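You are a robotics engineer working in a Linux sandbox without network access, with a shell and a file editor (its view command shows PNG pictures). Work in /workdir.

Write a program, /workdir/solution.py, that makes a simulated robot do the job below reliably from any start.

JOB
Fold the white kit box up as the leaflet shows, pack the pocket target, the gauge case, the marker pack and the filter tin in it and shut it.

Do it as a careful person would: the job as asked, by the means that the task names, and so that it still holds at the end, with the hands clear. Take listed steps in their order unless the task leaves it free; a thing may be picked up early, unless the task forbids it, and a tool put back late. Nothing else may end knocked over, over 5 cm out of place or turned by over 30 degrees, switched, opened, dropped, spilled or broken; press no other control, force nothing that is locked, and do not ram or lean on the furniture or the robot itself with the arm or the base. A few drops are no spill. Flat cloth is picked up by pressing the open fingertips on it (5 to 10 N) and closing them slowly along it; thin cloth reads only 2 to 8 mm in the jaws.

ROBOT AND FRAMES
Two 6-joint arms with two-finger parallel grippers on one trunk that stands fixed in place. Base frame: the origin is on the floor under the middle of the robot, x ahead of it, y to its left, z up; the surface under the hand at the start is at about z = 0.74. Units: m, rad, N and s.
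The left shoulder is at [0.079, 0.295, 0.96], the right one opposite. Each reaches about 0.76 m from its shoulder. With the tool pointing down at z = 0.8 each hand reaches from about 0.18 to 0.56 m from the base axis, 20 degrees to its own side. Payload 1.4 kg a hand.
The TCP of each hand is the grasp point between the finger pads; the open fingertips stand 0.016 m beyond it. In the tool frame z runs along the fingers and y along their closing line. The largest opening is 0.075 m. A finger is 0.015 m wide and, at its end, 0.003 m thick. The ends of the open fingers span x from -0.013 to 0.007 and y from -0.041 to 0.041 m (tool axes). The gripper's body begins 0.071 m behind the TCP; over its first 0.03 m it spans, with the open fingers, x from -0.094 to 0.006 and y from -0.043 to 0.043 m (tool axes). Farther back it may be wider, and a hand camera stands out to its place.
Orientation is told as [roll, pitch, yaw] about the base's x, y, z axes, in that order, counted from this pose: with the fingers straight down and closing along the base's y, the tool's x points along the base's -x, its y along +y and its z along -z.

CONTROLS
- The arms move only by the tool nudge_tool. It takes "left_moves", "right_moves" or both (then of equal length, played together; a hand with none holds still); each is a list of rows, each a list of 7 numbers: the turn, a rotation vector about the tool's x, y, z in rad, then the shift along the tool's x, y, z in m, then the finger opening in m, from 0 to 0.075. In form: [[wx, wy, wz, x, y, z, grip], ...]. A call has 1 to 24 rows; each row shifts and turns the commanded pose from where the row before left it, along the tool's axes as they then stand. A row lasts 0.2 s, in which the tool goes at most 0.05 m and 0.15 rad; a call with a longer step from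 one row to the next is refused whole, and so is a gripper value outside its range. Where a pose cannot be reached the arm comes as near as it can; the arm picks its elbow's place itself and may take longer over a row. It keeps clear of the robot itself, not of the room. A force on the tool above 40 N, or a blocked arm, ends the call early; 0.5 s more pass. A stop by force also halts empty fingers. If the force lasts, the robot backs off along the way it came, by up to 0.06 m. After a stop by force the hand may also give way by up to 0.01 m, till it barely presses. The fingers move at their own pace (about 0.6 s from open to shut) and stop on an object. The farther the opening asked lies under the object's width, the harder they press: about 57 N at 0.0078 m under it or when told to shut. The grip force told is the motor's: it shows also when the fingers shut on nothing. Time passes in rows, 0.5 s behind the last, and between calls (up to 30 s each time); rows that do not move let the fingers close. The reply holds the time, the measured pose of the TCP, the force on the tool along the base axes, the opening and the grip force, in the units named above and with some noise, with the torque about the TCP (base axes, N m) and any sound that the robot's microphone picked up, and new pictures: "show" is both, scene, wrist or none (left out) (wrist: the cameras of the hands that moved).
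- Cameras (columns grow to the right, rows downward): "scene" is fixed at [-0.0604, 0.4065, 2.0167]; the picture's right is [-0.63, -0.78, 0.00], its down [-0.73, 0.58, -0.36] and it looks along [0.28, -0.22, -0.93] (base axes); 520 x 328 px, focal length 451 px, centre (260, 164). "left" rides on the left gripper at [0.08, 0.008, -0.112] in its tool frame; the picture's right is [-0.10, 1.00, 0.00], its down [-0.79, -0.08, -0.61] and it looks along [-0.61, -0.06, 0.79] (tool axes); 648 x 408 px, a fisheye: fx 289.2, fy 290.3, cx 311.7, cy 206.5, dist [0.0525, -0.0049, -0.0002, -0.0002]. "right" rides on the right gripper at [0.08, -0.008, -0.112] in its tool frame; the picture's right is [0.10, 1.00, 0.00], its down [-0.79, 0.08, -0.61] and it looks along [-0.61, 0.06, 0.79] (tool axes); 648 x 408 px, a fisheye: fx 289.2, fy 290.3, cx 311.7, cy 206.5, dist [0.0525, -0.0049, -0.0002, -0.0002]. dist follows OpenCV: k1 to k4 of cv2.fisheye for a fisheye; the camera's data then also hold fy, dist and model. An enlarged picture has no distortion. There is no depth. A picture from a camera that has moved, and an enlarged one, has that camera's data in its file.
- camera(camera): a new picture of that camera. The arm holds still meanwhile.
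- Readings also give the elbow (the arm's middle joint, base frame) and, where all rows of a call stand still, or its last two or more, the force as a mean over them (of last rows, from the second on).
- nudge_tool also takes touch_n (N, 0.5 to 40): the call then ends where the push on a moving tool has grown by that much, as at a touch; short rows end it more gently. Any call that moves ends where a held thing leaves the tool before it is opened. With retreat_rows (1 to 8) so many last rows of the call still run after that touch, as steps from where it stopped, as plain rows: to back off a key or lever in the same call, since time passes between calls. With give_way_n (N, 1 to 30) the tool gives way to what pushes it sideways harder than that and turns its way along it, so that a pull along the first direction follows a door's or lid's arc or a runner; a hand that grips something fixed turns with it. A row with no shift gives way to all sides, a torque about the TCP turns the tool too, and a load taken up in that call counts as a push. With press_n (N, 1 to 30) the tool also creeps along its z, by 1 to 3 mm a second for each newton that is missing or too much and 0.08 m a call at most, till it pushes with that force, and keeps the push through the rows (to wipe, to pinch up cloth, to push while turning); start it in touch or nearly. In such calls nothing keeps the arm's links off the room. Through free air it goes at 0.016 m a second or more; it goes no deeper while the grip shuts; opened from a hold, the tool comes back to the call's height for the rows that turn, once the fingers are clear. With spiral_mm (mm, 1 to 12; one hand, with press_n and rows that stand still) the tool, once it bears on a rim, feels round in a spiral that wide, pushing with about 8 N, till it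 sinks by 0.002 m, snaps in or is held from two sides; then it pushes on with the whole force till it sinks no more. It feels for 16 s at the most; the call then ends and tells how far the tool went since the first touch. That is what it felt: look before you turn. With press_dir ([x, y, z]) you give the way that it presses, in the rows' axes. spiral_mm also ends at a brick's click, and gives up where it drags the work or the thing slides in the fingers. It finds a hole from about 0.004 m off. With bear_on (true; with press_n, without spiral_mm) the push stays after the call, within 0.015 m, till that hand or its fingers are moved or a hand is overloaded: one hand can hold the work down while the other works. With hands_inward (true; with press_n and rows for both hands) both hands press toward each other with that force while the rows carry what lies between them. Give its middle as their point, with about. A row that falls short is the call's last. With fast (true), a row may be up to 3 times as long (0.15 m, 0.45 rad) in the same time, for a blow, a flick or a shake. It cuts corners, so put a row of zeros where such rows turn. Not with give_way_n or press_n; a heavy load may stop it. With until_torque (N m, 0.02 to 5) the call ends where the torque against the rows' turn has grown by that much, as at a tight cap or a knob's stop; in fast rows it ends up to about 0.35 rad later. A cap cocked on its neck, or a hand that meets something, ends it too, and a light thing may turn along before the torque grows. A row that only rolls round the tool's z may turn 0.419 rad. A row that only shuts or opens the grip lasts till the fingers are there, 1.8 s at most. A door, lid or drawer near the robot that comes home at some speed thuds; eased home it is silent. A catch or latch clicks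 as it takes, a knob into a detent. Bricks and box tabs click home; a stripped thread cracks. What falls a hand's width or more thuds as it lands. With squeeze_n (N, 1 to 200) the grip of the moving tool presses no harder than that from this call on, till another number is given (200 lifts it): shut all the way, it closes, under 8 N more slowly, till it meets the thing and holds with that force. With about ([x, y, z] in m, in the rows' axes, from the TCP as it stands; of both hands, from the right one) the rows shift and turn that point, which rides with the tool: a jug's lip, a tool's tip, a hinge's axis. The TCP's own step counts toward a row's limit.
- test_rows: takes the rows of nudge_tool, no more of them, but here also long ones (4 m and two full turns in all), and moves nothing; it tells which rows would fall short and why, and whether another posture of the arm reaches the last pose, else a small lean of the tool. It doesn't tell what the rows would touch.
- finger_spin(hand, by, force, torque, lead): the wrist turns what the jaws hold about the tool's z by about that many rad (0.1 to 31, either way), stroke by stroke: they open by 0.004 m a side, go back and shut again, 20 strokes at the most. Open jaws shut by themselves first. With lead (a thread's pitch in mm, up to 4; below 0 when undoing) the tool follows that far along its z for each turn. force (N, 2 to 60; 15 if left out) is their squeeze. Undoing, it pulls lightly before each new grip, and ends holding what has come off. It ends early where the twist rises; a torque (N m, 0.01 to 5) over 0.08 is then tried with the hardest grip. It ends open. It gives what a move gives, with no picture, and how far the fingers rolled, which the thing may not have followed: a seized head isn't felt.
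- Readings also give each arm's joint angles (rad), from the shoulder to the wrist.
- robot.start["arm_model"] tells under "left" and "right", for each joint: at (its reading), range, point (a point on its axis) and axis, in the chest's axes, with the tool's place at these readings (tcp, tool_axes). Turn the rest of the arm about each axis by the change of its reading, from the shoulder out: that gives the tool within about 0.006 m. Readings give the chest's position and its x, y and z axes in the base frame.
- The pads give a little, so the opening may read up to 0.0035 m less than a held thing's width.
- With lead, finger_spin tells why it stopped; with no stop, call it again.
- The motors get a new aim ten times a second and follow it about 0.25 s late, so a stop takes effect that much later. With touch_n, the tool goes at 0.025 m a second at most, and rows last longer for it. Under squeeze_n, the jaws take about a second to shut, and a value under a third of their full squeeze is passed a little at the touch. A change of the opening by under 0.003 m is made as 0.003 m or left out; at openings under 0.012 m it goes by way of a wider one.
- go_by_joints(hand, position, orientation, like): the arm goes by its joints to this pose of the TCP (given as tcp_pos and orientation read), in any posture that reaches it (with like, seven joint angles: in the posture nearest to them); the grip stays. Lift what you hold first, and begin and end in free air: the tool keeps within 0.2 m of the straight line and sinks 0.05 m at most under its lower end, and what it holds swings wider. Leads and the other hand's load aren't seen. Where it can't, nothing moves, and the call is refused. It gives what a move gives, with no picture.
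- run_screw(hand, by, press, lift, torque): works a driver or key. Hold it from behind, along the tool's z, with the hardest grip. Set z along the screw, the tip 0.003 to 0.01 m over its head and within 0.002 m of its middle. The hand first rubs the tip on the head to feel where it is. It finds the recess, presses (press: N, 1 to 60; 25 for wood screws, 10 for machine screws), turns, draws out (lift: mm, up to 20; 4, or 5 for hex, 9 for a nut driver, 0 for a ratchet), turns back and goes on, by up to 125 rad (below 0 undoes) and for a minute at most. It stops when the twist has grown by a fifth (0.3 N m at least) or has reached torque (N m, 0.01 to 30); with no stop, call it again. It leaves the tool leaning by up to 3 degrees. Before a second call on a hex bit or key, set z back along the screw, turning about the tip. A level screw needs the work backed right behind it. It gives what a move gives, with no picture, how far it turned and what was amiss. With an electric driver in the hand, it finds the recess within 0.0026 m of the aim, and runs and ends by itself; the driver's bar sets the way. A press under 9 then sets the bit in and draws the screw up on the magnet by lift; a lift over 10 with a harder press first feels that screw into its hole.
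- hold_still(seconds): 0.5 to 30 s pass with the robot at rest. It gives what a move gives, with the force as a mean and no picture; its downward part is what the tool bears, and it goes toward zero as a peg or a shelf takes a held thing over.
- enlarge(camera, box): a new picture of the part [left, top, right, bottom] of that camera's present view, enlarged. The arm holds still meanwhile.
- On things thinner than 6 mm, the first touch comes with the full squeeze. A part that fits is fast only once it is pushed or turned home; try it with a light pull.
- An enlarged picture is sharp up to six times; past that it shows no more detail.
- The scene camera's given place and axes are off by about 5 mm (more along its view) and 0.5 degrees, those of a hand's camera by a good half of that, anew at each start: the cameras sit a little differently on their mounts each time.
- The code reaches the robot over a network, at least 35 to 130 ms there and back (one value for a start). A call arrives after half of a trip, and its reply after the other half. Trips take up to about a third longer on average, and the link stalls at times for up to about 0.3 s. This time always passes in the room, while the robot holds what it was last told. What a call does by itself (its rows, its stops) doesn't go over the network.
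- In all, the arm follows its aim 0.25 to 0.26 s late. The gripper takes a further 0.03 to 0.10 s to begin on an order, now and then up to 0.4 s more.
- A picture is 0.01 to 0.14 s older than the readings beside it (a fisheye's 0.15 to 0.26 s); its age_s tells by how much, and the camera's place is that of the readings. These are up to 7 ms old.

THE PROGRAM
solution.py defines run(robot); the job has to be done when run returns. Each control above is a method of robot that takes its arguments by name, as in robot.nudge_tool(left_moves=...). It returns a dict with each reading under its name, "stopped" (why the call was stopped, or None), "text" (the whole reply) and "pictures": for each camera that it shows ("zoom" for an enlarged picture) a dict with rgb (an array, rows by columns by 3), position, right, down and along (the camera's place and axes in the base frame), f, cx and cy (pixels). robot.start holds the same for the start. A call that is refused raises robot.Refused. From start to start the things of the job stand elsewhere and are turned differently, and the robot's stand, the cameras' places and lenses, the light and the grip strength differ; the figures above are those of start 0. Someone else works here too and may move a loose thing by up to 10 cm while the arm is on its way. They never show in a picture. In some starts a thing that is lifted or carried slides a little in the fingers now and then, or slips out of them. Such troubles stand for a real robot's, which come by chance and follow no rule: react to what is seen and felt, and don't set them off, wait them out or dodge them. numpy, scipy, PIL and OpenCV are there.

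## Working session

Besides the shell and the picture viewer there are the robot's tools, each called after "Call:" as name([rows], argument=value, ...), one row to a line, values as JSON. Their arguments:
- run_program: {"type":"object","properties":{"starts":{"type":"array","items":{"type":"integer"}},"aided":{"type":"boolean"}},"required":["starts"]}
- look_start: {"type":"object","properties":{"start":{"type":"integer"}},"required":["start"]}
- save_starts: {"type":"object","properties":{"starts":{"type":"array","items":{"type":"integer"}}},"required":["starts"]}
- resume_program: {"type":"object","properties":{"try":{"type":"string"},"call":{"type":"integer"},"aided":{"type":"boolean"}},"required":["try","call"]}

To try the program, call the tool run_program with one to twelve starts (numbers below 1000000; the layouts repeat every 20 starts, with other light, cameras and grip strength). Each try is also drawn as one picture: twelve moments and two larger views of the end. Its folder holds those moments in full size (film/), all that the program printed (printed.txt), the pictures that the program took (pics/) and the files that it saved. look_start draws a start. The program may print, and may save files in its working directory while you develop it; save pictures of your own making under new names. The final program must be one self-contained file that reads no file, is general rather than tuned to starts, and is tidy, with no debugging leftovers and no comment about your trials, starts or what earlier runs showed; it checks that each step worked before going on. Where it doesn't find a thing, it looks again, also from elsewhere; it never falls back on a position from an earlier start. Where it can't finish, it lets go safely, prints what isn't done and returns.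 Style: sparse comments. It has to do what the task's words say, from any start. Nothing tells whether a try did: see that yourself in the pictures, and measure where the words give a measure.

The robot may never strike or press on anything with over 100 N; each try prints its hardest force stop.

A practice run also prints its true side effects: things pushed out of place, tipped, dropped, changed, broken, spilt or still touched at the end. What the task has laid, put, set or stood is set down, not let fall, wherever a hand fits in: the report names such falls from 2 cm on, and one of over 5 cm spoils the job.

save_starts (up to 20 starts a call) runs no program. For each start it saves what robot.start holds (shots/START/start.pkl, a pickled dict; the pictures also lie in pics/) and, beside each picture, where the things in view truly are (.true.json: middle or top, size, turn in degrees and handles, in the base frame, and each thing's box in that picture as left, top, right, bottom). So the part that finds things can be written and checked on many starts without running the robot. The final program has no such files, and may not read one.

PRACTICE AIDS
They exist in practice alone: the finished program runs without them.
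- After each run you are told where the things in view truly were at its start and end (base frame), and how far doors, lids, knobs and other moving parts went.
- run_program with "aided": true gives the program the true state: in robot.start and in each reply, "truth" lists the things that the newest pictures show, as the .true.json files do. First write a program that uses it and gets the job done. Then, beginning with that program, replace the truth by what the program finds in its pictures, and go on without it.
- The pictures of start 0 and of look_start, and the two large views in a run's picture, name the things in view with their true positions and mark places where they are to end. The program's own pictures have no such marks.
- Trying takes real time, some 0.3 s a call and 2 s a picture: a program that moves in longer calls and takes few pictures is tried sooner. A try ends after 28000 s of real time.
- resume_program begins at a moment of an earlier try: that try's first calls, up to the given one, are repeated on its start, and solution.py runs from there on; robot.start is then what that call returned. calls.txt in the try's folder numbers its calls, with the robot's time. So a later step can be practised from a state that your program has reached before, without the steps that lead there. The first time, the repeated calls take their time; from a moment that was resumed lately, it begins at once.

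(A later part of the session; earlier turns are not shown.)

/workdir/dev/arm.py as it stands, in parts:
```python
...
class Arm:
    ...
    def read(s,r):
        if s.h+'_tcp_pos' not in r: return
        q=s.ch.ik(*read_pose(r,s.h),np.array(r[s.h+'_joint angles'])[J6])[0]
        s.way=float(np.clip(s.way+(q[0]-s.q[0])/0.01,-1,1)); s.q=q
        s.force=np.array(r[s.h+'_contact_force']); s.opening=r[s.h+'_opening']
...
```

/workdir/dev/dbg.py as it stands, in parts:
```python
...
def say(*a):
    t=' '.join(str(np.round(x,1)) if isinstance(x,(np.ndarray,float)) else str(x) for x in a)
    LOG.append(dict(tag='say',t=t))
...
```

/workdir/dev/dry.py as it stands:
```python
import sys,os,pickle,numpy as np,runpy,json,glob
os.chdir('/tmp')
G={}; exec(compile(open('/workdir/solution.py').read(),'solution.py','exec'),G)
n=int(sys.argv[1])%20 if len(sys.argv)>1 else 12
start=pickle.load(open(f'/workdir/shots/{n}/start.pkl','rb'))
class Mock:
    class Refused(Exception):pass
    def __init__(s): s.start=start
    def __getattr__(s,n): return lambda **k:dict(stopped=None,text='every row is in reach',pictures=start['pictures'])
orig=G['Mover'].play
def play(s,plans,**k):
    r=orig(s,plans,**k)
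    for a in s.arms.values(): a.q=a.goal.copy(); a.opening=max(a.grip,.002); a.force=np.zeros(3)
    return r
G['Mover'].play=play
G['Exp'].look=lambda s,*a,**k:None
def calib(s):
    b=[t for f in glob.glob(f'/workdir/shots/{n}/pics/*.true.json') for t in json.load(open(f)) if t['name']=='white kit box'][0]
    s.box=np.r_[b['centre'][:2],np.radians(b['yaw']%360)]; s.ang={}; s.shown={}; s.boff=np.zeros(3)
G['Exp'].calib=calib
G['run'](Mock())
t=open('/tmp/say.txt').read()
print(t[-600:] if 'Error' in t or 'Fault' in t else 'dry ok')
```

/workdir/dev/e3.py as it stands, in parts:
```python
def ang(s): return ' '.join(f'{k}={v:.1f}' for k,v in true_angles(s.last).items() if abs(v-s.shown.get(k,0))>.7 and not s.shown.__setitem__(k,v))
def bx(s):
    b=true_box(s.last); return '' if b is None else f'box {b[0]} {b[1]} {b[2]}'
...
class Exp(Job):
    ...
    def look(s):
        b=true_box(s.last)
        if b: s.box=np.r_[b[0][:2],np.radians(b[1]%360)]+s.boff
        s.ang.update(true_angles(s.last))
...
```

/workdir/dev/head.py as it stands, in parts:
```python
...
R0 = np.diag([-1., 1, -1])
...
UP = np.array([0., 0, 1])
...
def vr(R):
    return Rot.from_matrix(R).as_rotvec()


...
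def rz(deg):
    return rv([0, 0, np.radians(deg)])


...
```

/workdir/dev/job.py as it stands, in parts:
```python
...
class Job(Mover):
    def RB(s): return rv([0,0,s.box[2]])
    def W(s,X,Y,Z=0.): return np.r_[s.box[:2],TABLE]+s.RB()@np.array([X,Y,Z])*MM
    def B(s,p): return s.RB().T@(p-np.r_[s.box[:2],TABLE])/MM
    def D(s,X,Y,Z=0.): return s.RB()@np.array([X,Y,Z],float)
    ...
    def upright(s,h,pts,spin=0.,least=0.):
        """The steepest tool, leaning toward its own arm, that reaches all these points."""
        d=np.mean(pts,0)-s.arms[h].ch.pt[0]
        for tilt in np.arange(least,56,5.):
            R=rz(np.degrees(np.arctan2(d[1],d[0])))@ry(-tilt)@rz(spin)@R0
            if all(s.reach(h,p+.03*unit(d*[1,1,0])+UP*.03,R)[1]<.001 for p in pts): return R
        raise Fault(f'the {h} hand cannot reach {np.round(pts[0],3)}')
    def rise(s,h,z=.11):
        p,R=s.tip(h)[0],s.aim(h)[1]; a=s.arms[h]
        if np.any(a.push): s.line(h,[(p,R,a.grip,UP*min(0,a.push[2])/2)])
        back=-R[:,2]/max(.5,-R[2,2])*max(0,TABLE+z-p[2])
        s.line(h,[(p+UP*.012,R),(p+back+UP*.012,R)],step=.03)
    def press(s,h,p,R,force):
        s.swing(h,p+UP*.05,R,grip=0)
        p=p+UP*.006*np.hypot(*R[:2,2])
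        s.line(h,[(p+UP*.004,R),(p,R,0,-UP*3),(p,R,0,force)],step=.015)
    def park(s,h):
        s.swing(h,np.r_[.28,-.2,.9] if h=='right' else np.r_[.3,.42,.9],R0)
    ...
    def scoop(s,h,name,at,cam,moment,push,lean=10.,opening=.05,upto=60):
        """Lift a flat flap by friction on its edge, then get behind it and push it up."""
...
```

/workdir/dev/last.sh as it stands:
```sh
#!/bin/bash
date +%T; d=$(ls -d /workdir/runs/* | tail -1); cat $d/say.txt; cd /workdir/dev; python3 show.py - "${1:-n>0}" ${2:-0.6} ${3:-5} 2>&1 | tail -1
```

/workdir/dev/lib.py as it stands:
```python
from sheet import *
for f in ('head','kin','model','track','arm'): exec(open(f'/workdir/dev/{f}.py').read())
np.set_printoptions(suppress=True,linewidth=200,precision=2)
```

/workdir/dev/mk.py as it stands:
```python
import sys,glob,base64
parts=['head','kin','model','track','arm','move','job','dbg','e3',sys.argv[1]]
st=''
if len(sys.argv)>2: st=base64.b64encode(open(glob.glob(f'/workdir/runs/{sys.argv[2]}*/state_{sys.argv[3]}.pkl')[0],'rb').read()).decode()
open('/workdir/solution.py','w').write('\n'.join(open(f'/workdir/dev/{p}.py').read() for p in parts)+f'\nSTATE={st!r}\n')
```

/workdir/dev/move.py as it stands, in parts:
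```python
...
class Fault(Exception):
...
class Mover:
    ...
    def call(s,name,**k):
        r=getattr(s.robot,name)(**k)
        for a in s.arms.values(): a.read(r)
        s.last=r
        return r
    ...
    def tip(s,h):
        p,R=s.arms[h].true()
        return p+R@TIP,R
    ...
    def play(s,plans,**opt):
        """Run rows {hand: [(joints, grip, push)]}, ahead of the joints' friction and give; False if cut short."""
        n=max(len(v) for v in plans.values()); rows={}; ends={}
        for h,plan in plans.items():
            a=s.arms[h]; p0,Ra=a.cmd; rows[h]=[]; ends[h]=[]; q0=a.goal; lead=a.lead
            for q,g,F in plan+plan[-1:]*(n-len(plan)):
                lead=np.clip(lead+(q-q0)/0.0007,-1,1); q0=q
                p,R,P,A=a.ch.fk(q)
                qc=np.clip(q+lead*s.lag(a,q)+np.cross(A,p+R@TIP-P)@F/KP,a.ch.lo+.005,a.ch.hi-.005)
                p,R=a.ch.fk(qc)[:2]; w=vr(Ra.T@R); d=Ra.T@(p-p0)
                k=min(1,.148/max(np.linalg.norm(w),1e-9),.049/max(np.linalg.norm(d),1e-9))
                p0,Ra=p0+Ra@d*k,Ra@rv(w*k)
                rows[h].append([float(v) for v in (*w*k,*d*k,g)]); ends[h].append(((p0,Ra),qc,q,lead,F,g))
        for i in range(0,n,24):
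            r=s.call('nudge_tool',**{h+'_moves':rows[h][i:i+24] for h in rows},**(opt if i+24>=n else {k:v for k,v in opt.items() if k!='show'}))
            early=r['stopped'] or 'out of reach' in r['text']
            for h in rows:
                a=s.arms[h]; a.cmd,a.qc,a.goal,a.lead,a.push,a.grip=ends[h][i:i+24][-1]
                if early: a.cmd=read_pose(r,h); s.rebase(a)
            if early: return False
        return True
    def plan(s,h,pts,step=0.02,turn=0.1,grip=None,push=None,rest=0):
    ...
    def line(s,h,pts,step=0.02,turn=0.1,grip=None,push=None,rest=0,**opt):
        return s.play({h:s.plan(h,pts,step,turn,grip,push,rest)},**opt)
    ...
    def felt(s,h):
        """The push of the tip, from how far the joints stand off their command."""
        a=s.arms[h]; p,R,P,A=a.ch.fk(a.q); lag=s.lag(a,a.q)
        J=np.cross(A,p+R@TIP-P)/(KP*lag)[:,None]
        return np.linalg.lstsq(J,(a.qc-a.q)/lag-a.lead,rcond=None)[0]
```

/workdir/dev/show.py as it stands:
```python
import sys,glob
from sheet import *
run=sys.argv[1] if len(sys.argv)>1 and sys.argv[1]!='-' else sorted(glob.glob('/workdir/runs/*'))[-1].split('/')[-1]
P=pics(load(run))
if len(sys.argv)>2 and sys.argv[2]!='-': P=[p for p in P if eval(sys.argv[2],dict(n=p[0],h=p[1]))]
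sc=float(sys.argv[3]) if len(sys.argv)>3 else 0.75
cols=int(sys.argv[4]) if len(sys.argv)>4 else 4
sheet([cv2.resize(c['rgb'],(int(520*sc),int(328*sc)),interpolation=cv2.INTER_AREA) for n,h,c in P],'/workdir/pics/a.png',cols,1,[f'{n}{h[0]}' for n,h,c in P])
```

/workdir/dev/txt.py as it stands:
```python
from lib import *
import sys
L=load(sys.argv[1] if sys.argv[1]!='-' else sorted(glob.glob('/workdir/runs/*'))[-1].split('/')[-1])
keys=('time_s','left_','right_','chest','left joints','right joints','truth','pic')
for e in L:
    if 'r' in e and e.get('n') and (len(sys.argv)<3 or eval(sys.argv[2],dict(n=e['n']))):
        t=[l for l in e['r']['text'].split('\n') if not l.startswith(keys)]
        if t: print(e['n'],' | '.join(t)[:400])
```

```bash
cd /workdir/dev; ./last.sh "n>20" 1 2
```

```text
00:56:25
drag 0.5 [-4.7 23.3 -0. ] [0. 0. 0.] [13.8 36.2 -0. ] [0. 0. 0.] box [0.35, 0.171, 0.741] 173.0 0
drag 1.0 [-6.6  3.1 -0. ] [-0.7  3.5  0. ] [ 7.7 13.1 -0. ] [2.1 5.4 0. ] box [0.352, 0.192, 0.742] 175.0 0
drag 1 [-3.3 -4.4 -0. ] [-1.7  4.   0. ] [-0.5 -2.  -0. ] [3.2 7.4 0. ] box [0.352, 0.196, 0.742] 175.0 0
drag 1 [-3.3 -4.3 -0. ] [-2.2  3.3  0. ] [-0.4 -1.9 -0. ] [3.1 7.1 0. ] box [0.352, 0.196, 0.742] 175.0 0
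drag 1 [-2.6 -4.  -0. ] [-2.7  2.6  0. ] [-0.3 -1.8 -0. ] [3.1 6.8 0. ] box [0.352, 0.196, 0.742] 175.0 0
box [0.352, 0.196, 0.742] 175.0 0
saved drag at call 30
box [0.352, 0.196, 0.741] 175.0 0
in tip [94 -66 73] aim [94 -66 73] F [0 0 0] rot [0 0 0]   SHORT
0 47 tip [94 -66 73] aim [94 -66 73] F [0 0 0] rot [0 0 0]   SHORT
0 47 tip [94 -66 73] aim [94 -66 73] F [0 0 0] rot [0 0 0]   SHORT
0 47 tip [94 -66 73] aim [94 -66 73] F [0 0 0] rot [0 0 0]   SHORT
0 47 tip [94 -66 73] aim [94 -66 73] F [0 0 0] rot [0 0 0]   SHORT
0 47 tip [94 -66 73] aim [94 -66 73] F [0 0 0] rot [0 0 0]   SHORT
0 47 tip [94 -66 73] aim [94 -66 73] F [0 0 0] rot [0 0 0]   SHORT
0 47 tip [94 -66 73] aim [94 -66 73] F [0 0 0] rot [0 0 0]   SHORT
0 47 tip [94 -66 73] aim [94 -66 73] F [0 0 0] rot [0 0 0]   SHORT
0 47 tip [94 -66 73] aim [94 -66 73] F [0 0 0] rot [0 0 0]   SHORT
0 47 tip [94 -66 73] aim [94 -66 73] F [0 0 0] rot [0 0 0]   SHORT
0 47 tip [94 -66 74] aim [94 -66 74] F [0 0 0] rot [0 0 0]   SHORT
0 47 tip [94 -66 74] aim [94 -66 74] F [0 0 0] rot [0 0 0]   SHORT
back tip [94 -66 74] aim [94 -66 74] F [0 0 0] rot [0 0 0]   SHORT
-24 48 tip [94 -66 74] aim [94 -66 74] F [0 0 0] rot [0 0 0]   SHORT
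-24 48 tip [94 -66 74] aim [94 -66 74] F [0 0 0] rot [0 0 0]   SHORT
-24 48 tip [94 -66 74] aim [94 -66 74] F [0 0 0] rot [0 0 0]   SHORT
-24 48 tip [94 -66 74] aim [94 -66 74] F [0 0 0] rot [0 0 0]   SHORT
-24 48 tip [94 -66 74] aim [94 -66 74] F [0 0 0] rot [0 0 0]   SHORT
-24 48 tip [94 -66 74] aim [94 -66 74] F [0 0 0] rot [0 0 0]   SHORT
-24 48 tip [94 -66 74] aim [94 -66 74] F [0 0 0] rot [0 0 0]   SHORT
-24 48 tip [94 -66 74] aim [94 -66 74] F [0 0 0] rot [0 0 0]   SHORT
-24 48 tip [94 -66 74] aim [94 -66 74] F [0 0 0] rot [0 0 0]   SHORT
-24 48 tip [94 -66 74] aim [94 -66 74] F [0 0 0] rot [0 0 0]   SHORT
-23 48 tip [94 -66 74] aim [94 -66 74] F [0 0 0] rot [0 0 0]   SHORT
-24 48 tip [94 -66 74] aim [94 -66 74] F [0 0 0] rot [0 0 0]   SHORT
off tip [94 -66 74] aim [94 -66 74] F [0 0 0] rot [0 0 0]   SHORT
box [0.352, 0.197, 0.741] 175.0 0
at tip [94 -22 26] aim [96 -20 26] F [1 1 2] rot [-0 1 -0] flap=0.8  
shut tip [95 -23 24] aim [96 -20 26] F [2 2 6] rot [-1 1 -1]   
0.0 box [0.352, 0.197, 0.741] 175.0 0
bent tip [79 -20 22] aim [84 -20 25] F [1 1 0] rot [-0 1 -1]   
box [0.352, 0.197, 0.741] 175.0 0
back tip [89 -22 26] aim [92 -20 26] F [1 1 2] rot [-0 1 -0]   
0.1
saved sideR at call 69
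box [0.352, 0.197, 0.741] 175.0 0
in tip [-136 -17 -0] aim [-136 -16 -0] F [0 0 0] rot [0 0 0]   SHORT
0 48 tip [-137 -17 0] aim [-137 -16 0] F [0 0 0] rot [0 0 0]   SHORT
0 48 tip [-137 -17 0] aim [-137 -16 0] F [0 0 0] rot [0 0 0]   SHORT
0 48 tip [-137 -17 0] aim [-137 -16 0] F [0 0 0] rot [0 0 0]   SHORT
0 48 tip [-137 -17 0] aim [-137 -16 0] F [0 0 0] rot [0 0 0]   SHORT
0 48 tip [-137 -17 0] aim [-137 -16 0] F [0 0 0] rot [0 0 0]   SHORT
0 48 tip [-137 -17 0] aim [-137 -16 0] F [0 0 0] rot [0 0 0]   SHORT
0 48 tip [-137 -17 0] aim [-137 -16 0] F [0 0 0] rot [0 0 0]   SHORT
0 48 tip [-137 -17 0] aim [-137 -16 0] F [0 0 0] rot [0 0 0]   SHORT
0 48 tip [-137 -17 0] aim [-136 -16 0] F [0 0 0] rot [0 0 0]   SHORT
0 48 tip [-137 -17 0] aim [-136 -16 0] F [0 0 0] rot [0 0 0]   SHORT
0 48 tip [-137 -17 0] aim [-136 -16 0] F [0 0 0] rot [0 0 0]   SHORT
0 48 tip [-137 -17 0] aim [-136 -16 0] F [0 0 0] rot [0 0 0]   SHORT
back tip [-137 -17 0] aim [-136 -16 0] F [0 0 0] rot [0 0 0]   SHORT
-24 48 tip [-136 -17 0] aim [-136 -16 0] F [0 0 0] rot [0 0 0]   SHORT
-24 48 tip [-136 -17 0] aim [-136 -16 0] F [0 0 0] rot [0 0 0]   SHORT
-24 48 tip [-136 -17 0] aim [-136 -16 0] F [0 0 0] rot [0 0 0]   SHORT
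-24 48 tip [-136 -17 0] aim [-136 -16 0] F [0 0 0] rot [0 0 0]   SHORT
-24 48 tip [-136 -17 0] aim [-136 -16 0] F [0 0 0] rot [0 0 0]   SHORT
-24 48 tip [-136 -17 0] aim [-136 -16 0] F [0 0 0] rot [0 0 0]   SHORT
-24 48 tip [-136 -17 0] aim [-136 -16 0] F [0 0 0] rot [0 0 0]   SHORT
-24 48 tip [-136 -17 0] aim [-136 -16 0] F [0 0 0] rot [0 0 0]   SHORT
-24 48 tip [-136 -17 0] aim [-136 -16 0] F [0 0 0] rot [0 0 0]   SHORT
-24 48 tip [-136 -17 0] aim [-136 -16 0] F [0 0 0] rot [0 0 0]   SHORT
-24 48 tip [-136 -17 0] aim [-136 -16 0] F [0 0 0] rot [0 0 0]   SHORT
-24 48 tip [-136 -17 0] aim [-136 -16 0] F [0 0 0] rot [0 0 0]   SHORT
off tip [-136 -17 0] aim [-136 -16 0] F [0 0 0] rot [0 0 0]   SHORT
box [0.297, 0.193, 0.742] -177.0 0
at tip [-29 -30 45] aim [-96 -20 26] F [-5 -3 -14] rot [-4 -16 3]   
shut tip [-28 -29 45] aim [-96 -20 26] F [-5 -3 -15] rot [-4 -16 3]   
0.0 box [0.295, 0.193, 0.742] -177.0 0
bent tip [-14 -29 47] aim [-84 -20 25] F [-19 -10 -49] rot [-4 -17 3]   
box [0.295, 0.193, 0.742] -177.0 0
back tip [-28 -29 48] aim [-92 -20 26] F [-6 -5 -24] rot [-4 -15 3]   
-0.1
saved sideL at call 109
ValueError: max() iterable argument is empty
```

```bash
cd /workdir/dev; ./py txt.py - "n in (30,31,32,33,34,35,36,37,72,73,74,75,76)"; cp ../runs/020_start12/film/0[45]* /tmp/; ls ../runs/020_start12/film; cat ../runs/020_start12/calls.txt | sed -n '30,38p;70,76p' | cut -c1-80
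```

```text
33 stops so far: 1 | stopped in row 9 (right hand): the arm was blocked (hand on something outside); the commanded pose is now the measured one
34 left hand out of reach, approached as far as the arm can: row 8 (row 8: the arm would meet the other arm; short by 0.006 m and 0.035 rad) | stops so far: 1
35 left hand out of reach, approached as far as the arm can: row 1 (row 1: the arm would meet the other arm; short by 0.005 m and 0.052 rad) | stops so far: 1
36 left hand out of reach, approached as far as the arm can: row 1 (row 1: the arm would meet the other arm; short by 0.016 m and 0.122 rad) | stops so far: 1
37 left hand out of reach, approached as far as the arm can: row 1 (row 1: the arm would meet the other arm; short by 0.017 m and 0.14 rad) | stops so far: 1
72 stops so far: 1
73 stops so far: 1
74 left hand out of reach, approached as far as the arm can: row 9 (row 9: the arm would meet the other arm; short by 0.019 m and 0.07 rad) | stops so far: 1
75 left hand out of reach, approached as far as the arm can: row 1 (row 1: the arm would meet the other arm; short by 0.027 m and 0.087 rad) | stops so far: 1
76 left hand out of reach, approached as far as the arm can: row 1 (row 1: the arm would meet the other arm; short by 0.027 m and 0.087 rad) | stops so far: 1
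00_0s.png
01_15s.png
02_35s.png
03_52s.png
04_64s.png
05_81s.png
06_92s.png
07_109s.png
08_124s.png
09_140s.png
10_165s.png
11_175s.png
30 73.0 s nudge_tool
31 74.6 s nudge_tool
32 76.2 s nudge_tool
33 79.2 s nudge_tool
34 81.5 s nudge_tool
35 82.3 s nudge_tool
36 83.2 s nudge_tool
37 84.1 s nudge_tool
38 84.9 s nudge_tool
70 123.7 s nudge_tool
71 126.6 s nudge_tool
72 129.0 s nudge_tool
73 132.3 s nudge_tool
74 134.8 s nudge_tool
75 135.7 s nudge_tool
76 136.5 s nudge_tool
```

View /workdir/runs/020_start12/film.png

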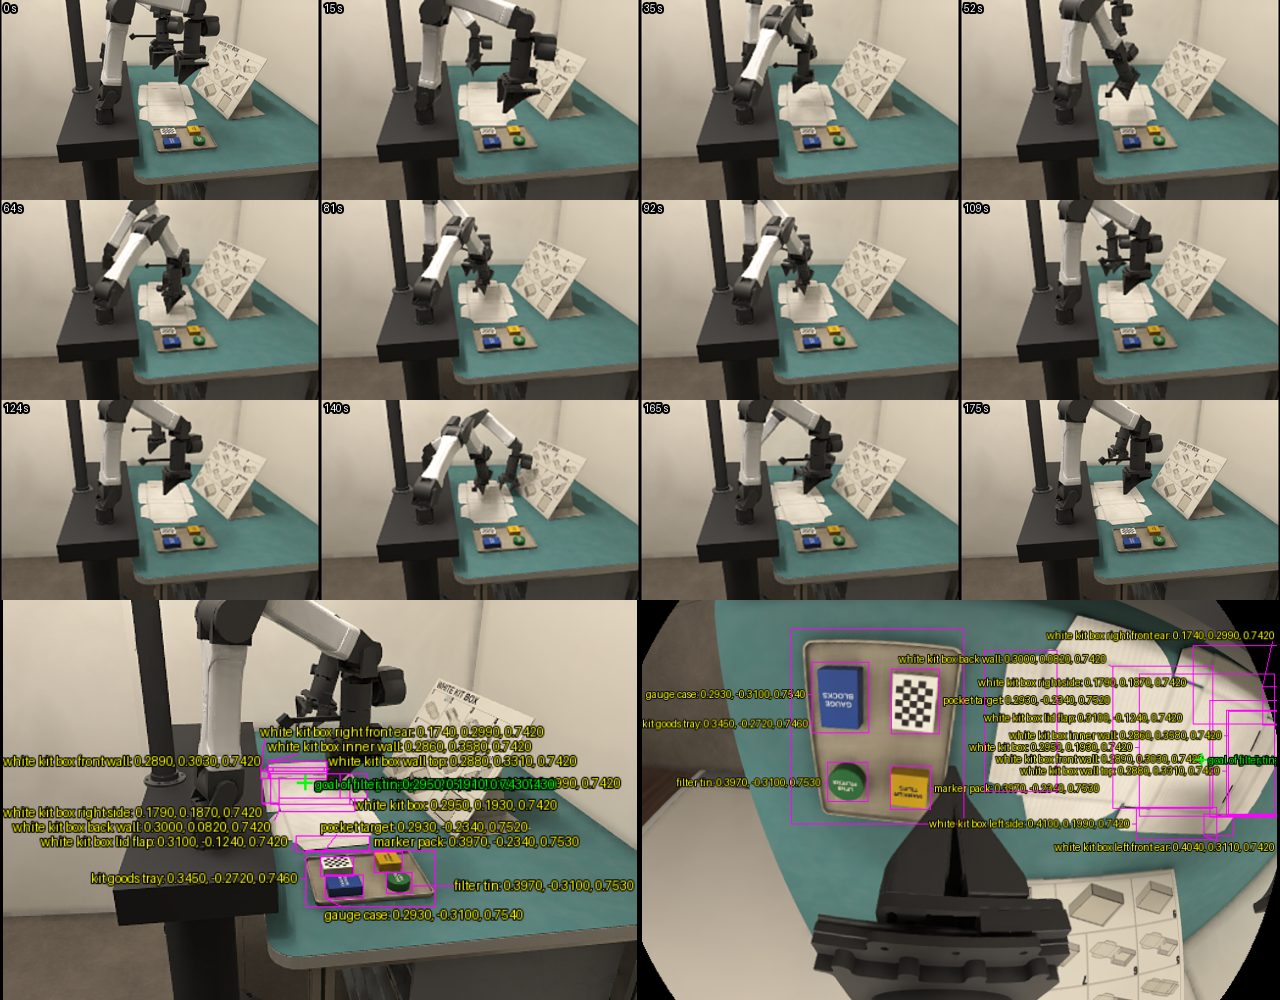

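```bash
cd /workdir/dev; python3 - <<'E'
s=open('move.py').read()
s=s.replace("""            if early: return False
""","""            if early and 'touch_n' not in opt: raise Fault(r['stopped'] or [t for t in r['text'].split('\\n') if 'out of reach' in t][0])
            if early: return False
""")
open('move.py','w').write(s)
E
cat > y2.py <<'E'
def main(s):
    s.park('left')
    p=s.W(0,60,3); R=s.upright('right',[p],spin=30,least=40); s.press('right',p,R,-UP*3)
    for n in (15,20):
        r=s.call('nudge_tool',right_moves=[[0,0,0,0,0,0,0]]*8,press_n=n,press_dir=[float(v) for v in R.T@-UP],bear_on=True)
        say([t for t in r['text'].split('\n') if not t.startswith(('left_','right_','chest'))],s.B(s.tip('right')[0]),s.arms['right'].force,np.degrees(vr(s.tip('right')[1]@R.T)))
    s.look(); say(bx(s))
    R=s.RB()@rz(180)@R0
    for X,Y,Z in ((0,-110,3),(0,-230,0)):
        p=s.W(X,Y,Z); s.press('left',p,R,-UP*10); p=s.tip('left')[0]
        for F in (3,4,5,6,7,8,9,10,11,12):
            s.line('left',[(p,R,0,s.D(0,-F,-10))]); say(F,s.B(s.tip('left')[0]),s.RB().T@s.felt('left'),s.RB().T@s.arms['left'].force)
            if np.linalg.norm(s.tip('left')[0]-p)>.015: break
        s.rise('left',.04); s.look(); say(bx(s),s.arms['right'].force)
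    for N in (6,8,10):
        try: s.scoop('left','sideL',(-139,-60),s.D(0,-1),.3,N,upto=30)
        except Fault as e: say(e)
        s.rise('left',.05); s.look(); say(bx(s),s.arms['right'].force)
        if s.ang['sideL']>3: break
    r=s.call('nudge_tool',right_moves=[[0,0,0,0,0,0,0]]*2); say(s.B(s.tip('right')[0]),s.arms['right'].force)
E
python3 mk.py y2 019 cal; python3 dry.py 12
```

```text
dry ok
```

Call:
resume_program(try="019_start12", call=17, aided=true)

```text
start 12: the program ran to its end; ended at 134 s after 54 calls; force stops 0; side effects: kit box is still touched; picture: runs/021_start12/film.png
truly, at the start (base frame, m): white kit box middle [0.35, 0.171, 0.741], turned 173.0 degrees; pocket target middle [0.293, -0.234, 0.752], turned -90.0 degrees; white kit box inside top [0.35, 0.169, 0.743], turned 173.0 degrees; gauge case middle [0.293, -0.31, 0.754], turned -90.0 degrees; marker pack middle [0.397, -0.234, 0.753], turned -90.0 degrees; filter tin middle [0.397, -0.31, 0.753], turned -90.0 degrees; white kit box right back ear middle [0.222, 0.075, 0.741], turned to 0.0 degrees (shut 90.0, open 0.0); white kit box back wall middle [0.337, 0.061, 0.741], turned to -0.0 degrees (shut 90.0, open 0.0); white kit box right lid wing middle [0.219, -0.035, 0.741], turned to 0.0 degrees (shut 90.0, open 0.0); white kit box lid middle [0.325, -0.044, 0.741], turned to 0.0 degrees (shut 90.0, open 0.0); kit goods tray middle [0.345, -0.272, 0.746], turned -90.0 degrees; white kit box lid flap middle [0.313, -0.144, 0.741], turned to 0.0 degrees (shut 90.0, open 0.0); white kit box right side middle [0.235, 0.184, 0.741], turned to 0.0 degrees (shut 90.0, open 0.0); white kit box left back ear middle [0.452, 0.048, 0.741],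 turned to 0.0 degrees (shut 90.0, open 0.0); white kit box left lid wing middle [0.429, -0.06, 0.741], turned to 0.0 degrees (shut 90.0, open 0.0); white kit box left side middle [0.465, 0.157, 0.741], turned to 0.0 degrees (shut 90.0, open 0.0)
truly, at the end (base frame, m): white kit box middle [0.34, 0.192, 0.741], turned -177.0 degrees; pocket target middle [0.293, -0.234, 0.752], turned -90.0 degrees; white kit box inside top [0.34, 0.191, 0.743], turned -177.0 degrees; gauge case middle [0.293, -0.31, 0.754], turned -90.0 degrees; marker pack middle [0.397, -0.234, 0.753], turned -90.0 degrees; filter tin middle [0.397, -0.31, 0.753], turned -90.0 degrees; white kit box back wall middle [0.346, 0.082, 0.742], turned to 0.2 degrees (shut 90.0, open 0.0); white kit box left side middle [0.455, 0.199, 0.742], turned to 0.3 degrees (shut 90.0, open 0.0); white kit box left front ear middle [0.449, 0.311, 0.742], turned to 0.4 degrees (shut 90.0, open 0.0); white kit box front wall middle [0.334, 0.303, 0.742], turned to 0.1 degrees (shut 90.0, open 0.0); white kit box right back ear middle [0.231, 0.076, 0.742], turned to 0.2 degrees (shut 90.0, open 0.0); white kit box wall top middle [0.332, 0.33, 0.742], turned to -0.1 degrees (shut 90.0, open 0.0); white kit box left back ear middle [0.462, 0.089, 0.742], turned to 0.7 degrees (shut 90.0, open 0.0); white kit box right side middle [0.225, 0.186, 0.742], turned to 0.2 degrees (shut 90.0, open 0.0); white kit box inner wall middle [0.331, 0.357, 0.742], turned to 0.1 degrees (shut 90.0, open 0.0); white kit box lid middle [0.352, -0.024, 0.742], turned to -0.2 degrees (shut 90.0, open 0.0)
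truly, parts that move: white kit box right back ear turns from 90 (shut) to 0 (open) degrees: 0 at the start, 0 to 0.2 on the way, 0.2 at the end; white kit box back wall turns from 90 (shut) to 0 (open) degrees: -0 at the start, -0 to 0.3 on the way, 0.2 at the end; white kit box right lid wing turns from 90 (shut) to 0 (open) degrees: 0 at the start, 0 to 0 on the way, 0 at the end; white kit box lid turns from 90 (shut) to 0 (open) degrees: 0 at the start, -0.3 to 0 on the way, -0.2 at the end; white kit box lid flap turns from 90 (shut) to 0 (open) degrees: 0 at the start, 0 to 0 on the way, 0 at the end; white kit box right side turns from 90 (shut) to 0 (open) degrees: 0 at the start, 0 to 0.2 on the way, 0.2 at the end; white kit box left back ear turns from 90 (shut) to 0 (open) degrees: 0 at the start, 0 to 0.7 on the way, 0.7 at the end; white kit box left lid wing turns from 90 (shut) to 0 (open) degrees: 0 at the start, 0 to 0 on the way, 0 at the end
```

```bash
cd /workdir/dev; ./last.sh "n>20" 1 2
```

```text
00:59:45
['time_s: 61.2', "right joints allow a turn about the tool's z of: [2.618, -1.571]"] [ 0.2 64.9  5.6] [-6.  -6.3 16.8] [-0.8 -0.1 -0.8]
['time_s: 63.4', "right joints allow a turn about the tool's z of: [2.618, -1.571]"] [-0.3 64.9  4.9] [ -7.6 -10.2  20.3] [-0.9 -0.5 -0.9]
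box [0.35, 0.171, 0.741] 173.0 0
3 [   1.7 -110.8    2.5] [-0.1 -2.6 -9.6] [-2.2  2.  10.1]
4 [   1.8 -111.     2.4] [-0.1 -3.5 -8.7] [-0.5  2.3  8.8]
5 [   1.9 -111.3    2.4] [-0.1 -4.4 -8.5] [-0.2  3.6  8.7]
6 [   1.7 -111.6    2.3] [-0.1 -5.4 -8.3] [0.1 3.7 9.7]
7 [   1.8 -111.9    2.3] [-0.1 -6.3 -8.6] [-1.3  4.8  8.2]
8 [   1.9 -112.1    2.4] [-0.1 -7.3 -8.5] [-0.6  5.9  8.9]
9 [   1.9 -112.4    2.3] [-0.1 -8.2 -8.1] [0.6 6.1 8.4]
10 [   1.9 -113.1    2.2] [-0.1 -9.  -8.1] [0.2 7.2 7.7]
11 [   2.  -114.6    2.4] [-0.1 -9.8 -8.3] [-1.   8.3  9.6]
12 [  -0.5 -141.4    2.9] [-0.  -5.2 -5.6] [1.7 3.4 2.9]
box [0.351, 0.172, 0.741] 173.0 0 [ -7.6 -10.7  20.7]
3 [   2.4 -233.7   -1.1] [  0.1  -2.7 -12.1] [ 0.1  2.8 16.5]
4 [   2.5 -234.1   -0.9] [ -0.   -3.6 -11.8] [-0.7  5.  14.7]
5 [   2.6 -234.2   -0.8] [ -0.   -4.6 -11.4] [-2.9  4.4 14.2]
6 [   2.8 -234.5   -0.7] [ -0.1  -5.5 -11.2] [-0.9  6.4 14.5]
7 [   2.7 -234.9   -0.9] [ -0.1  -6.5 -11.2] [ 0.9  8.7 13.6]
8 [   2.7 -235.1   -1. ] [ -0.1  -7.4 -11.1] [ 1.5  9.5 14.6]
9 [   2.5 -235.3   -0.9] [ -0.1  -8.4 -11.3] [-0.2  9.3 14.3]
10 [   2.6 -235.6   -0.8] [ -0.1  -9.4 -11.3] [ 0.  10.1 13.7]
11 [   2.9 -235.9   -1. ] [ -0.2 -10.3 -10.8] [ 0.5 12.4 13.8]
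12 [   2.7 -236.2   -0.8] [ -0.2 -11.3 -11.1] [-1.1 11.3 13.7]
box [0.353, 0.174, 0.741] 173.0 0 [-6.9 -9.8 21.4]
in tip [-137 -59 -0] aim [-139 -60 -0] F [6 0 -0] rot [1 -0 0]   
32 21 tip [-108 -67 11] aim [-137 -59 7] F [2 1 1] rot [-2 -6 1]   
slipped
box [0.351, 0.178, 0.741] 175.0 0 [-7.7 -9.1 20.6]
in tip [-138 -57 -0] aim [-140 -60 -0] F [8 -0 -3] rot [0 -0 -0]   
10 43 tip [-132 -64 8] aim [-138 -57 7] F [8 1 3] rot [-2 -1 1] sideL=8.3  
139 38 tip [-62 -68 25] aim [-135 -57 16] F [-0 0 1] rot [-3 -16 2] sideL=0.1  
back tip [-146 -57 1] aim [-147 -60 4] F [-0 -0 -1] rot [0 -0 -0]   
113 43 tip [-67 -55 3] aim [-51 -57 -3] F [5 -0 -3] rot [0 4 0]   
off tip [-88 -57 9] aim [-89 -57 10] F [0 -0 -1] rot [-0 -0 -0]   
box [0.345, 0.188, 0.741] -180.0 0 [-8.4 -9.1 20.3]
in tip [-136 -56 0] aim [-140 -60 -0] F [10 -1 -3] rot [1 -1 0]   
145 26 tip [-68 -67 15] aim [-136 -56 8] F [2 -0 -1] rot [-3 -14 2]   
slipped
box [0.34, 0.192, 0.741] -177.0 0 [-7.3 -8.5 21.2]
[-2.7 64.9  4.9] [-8.2 -8.1 20.3]
ValueError: max() iterable argument is empty
```

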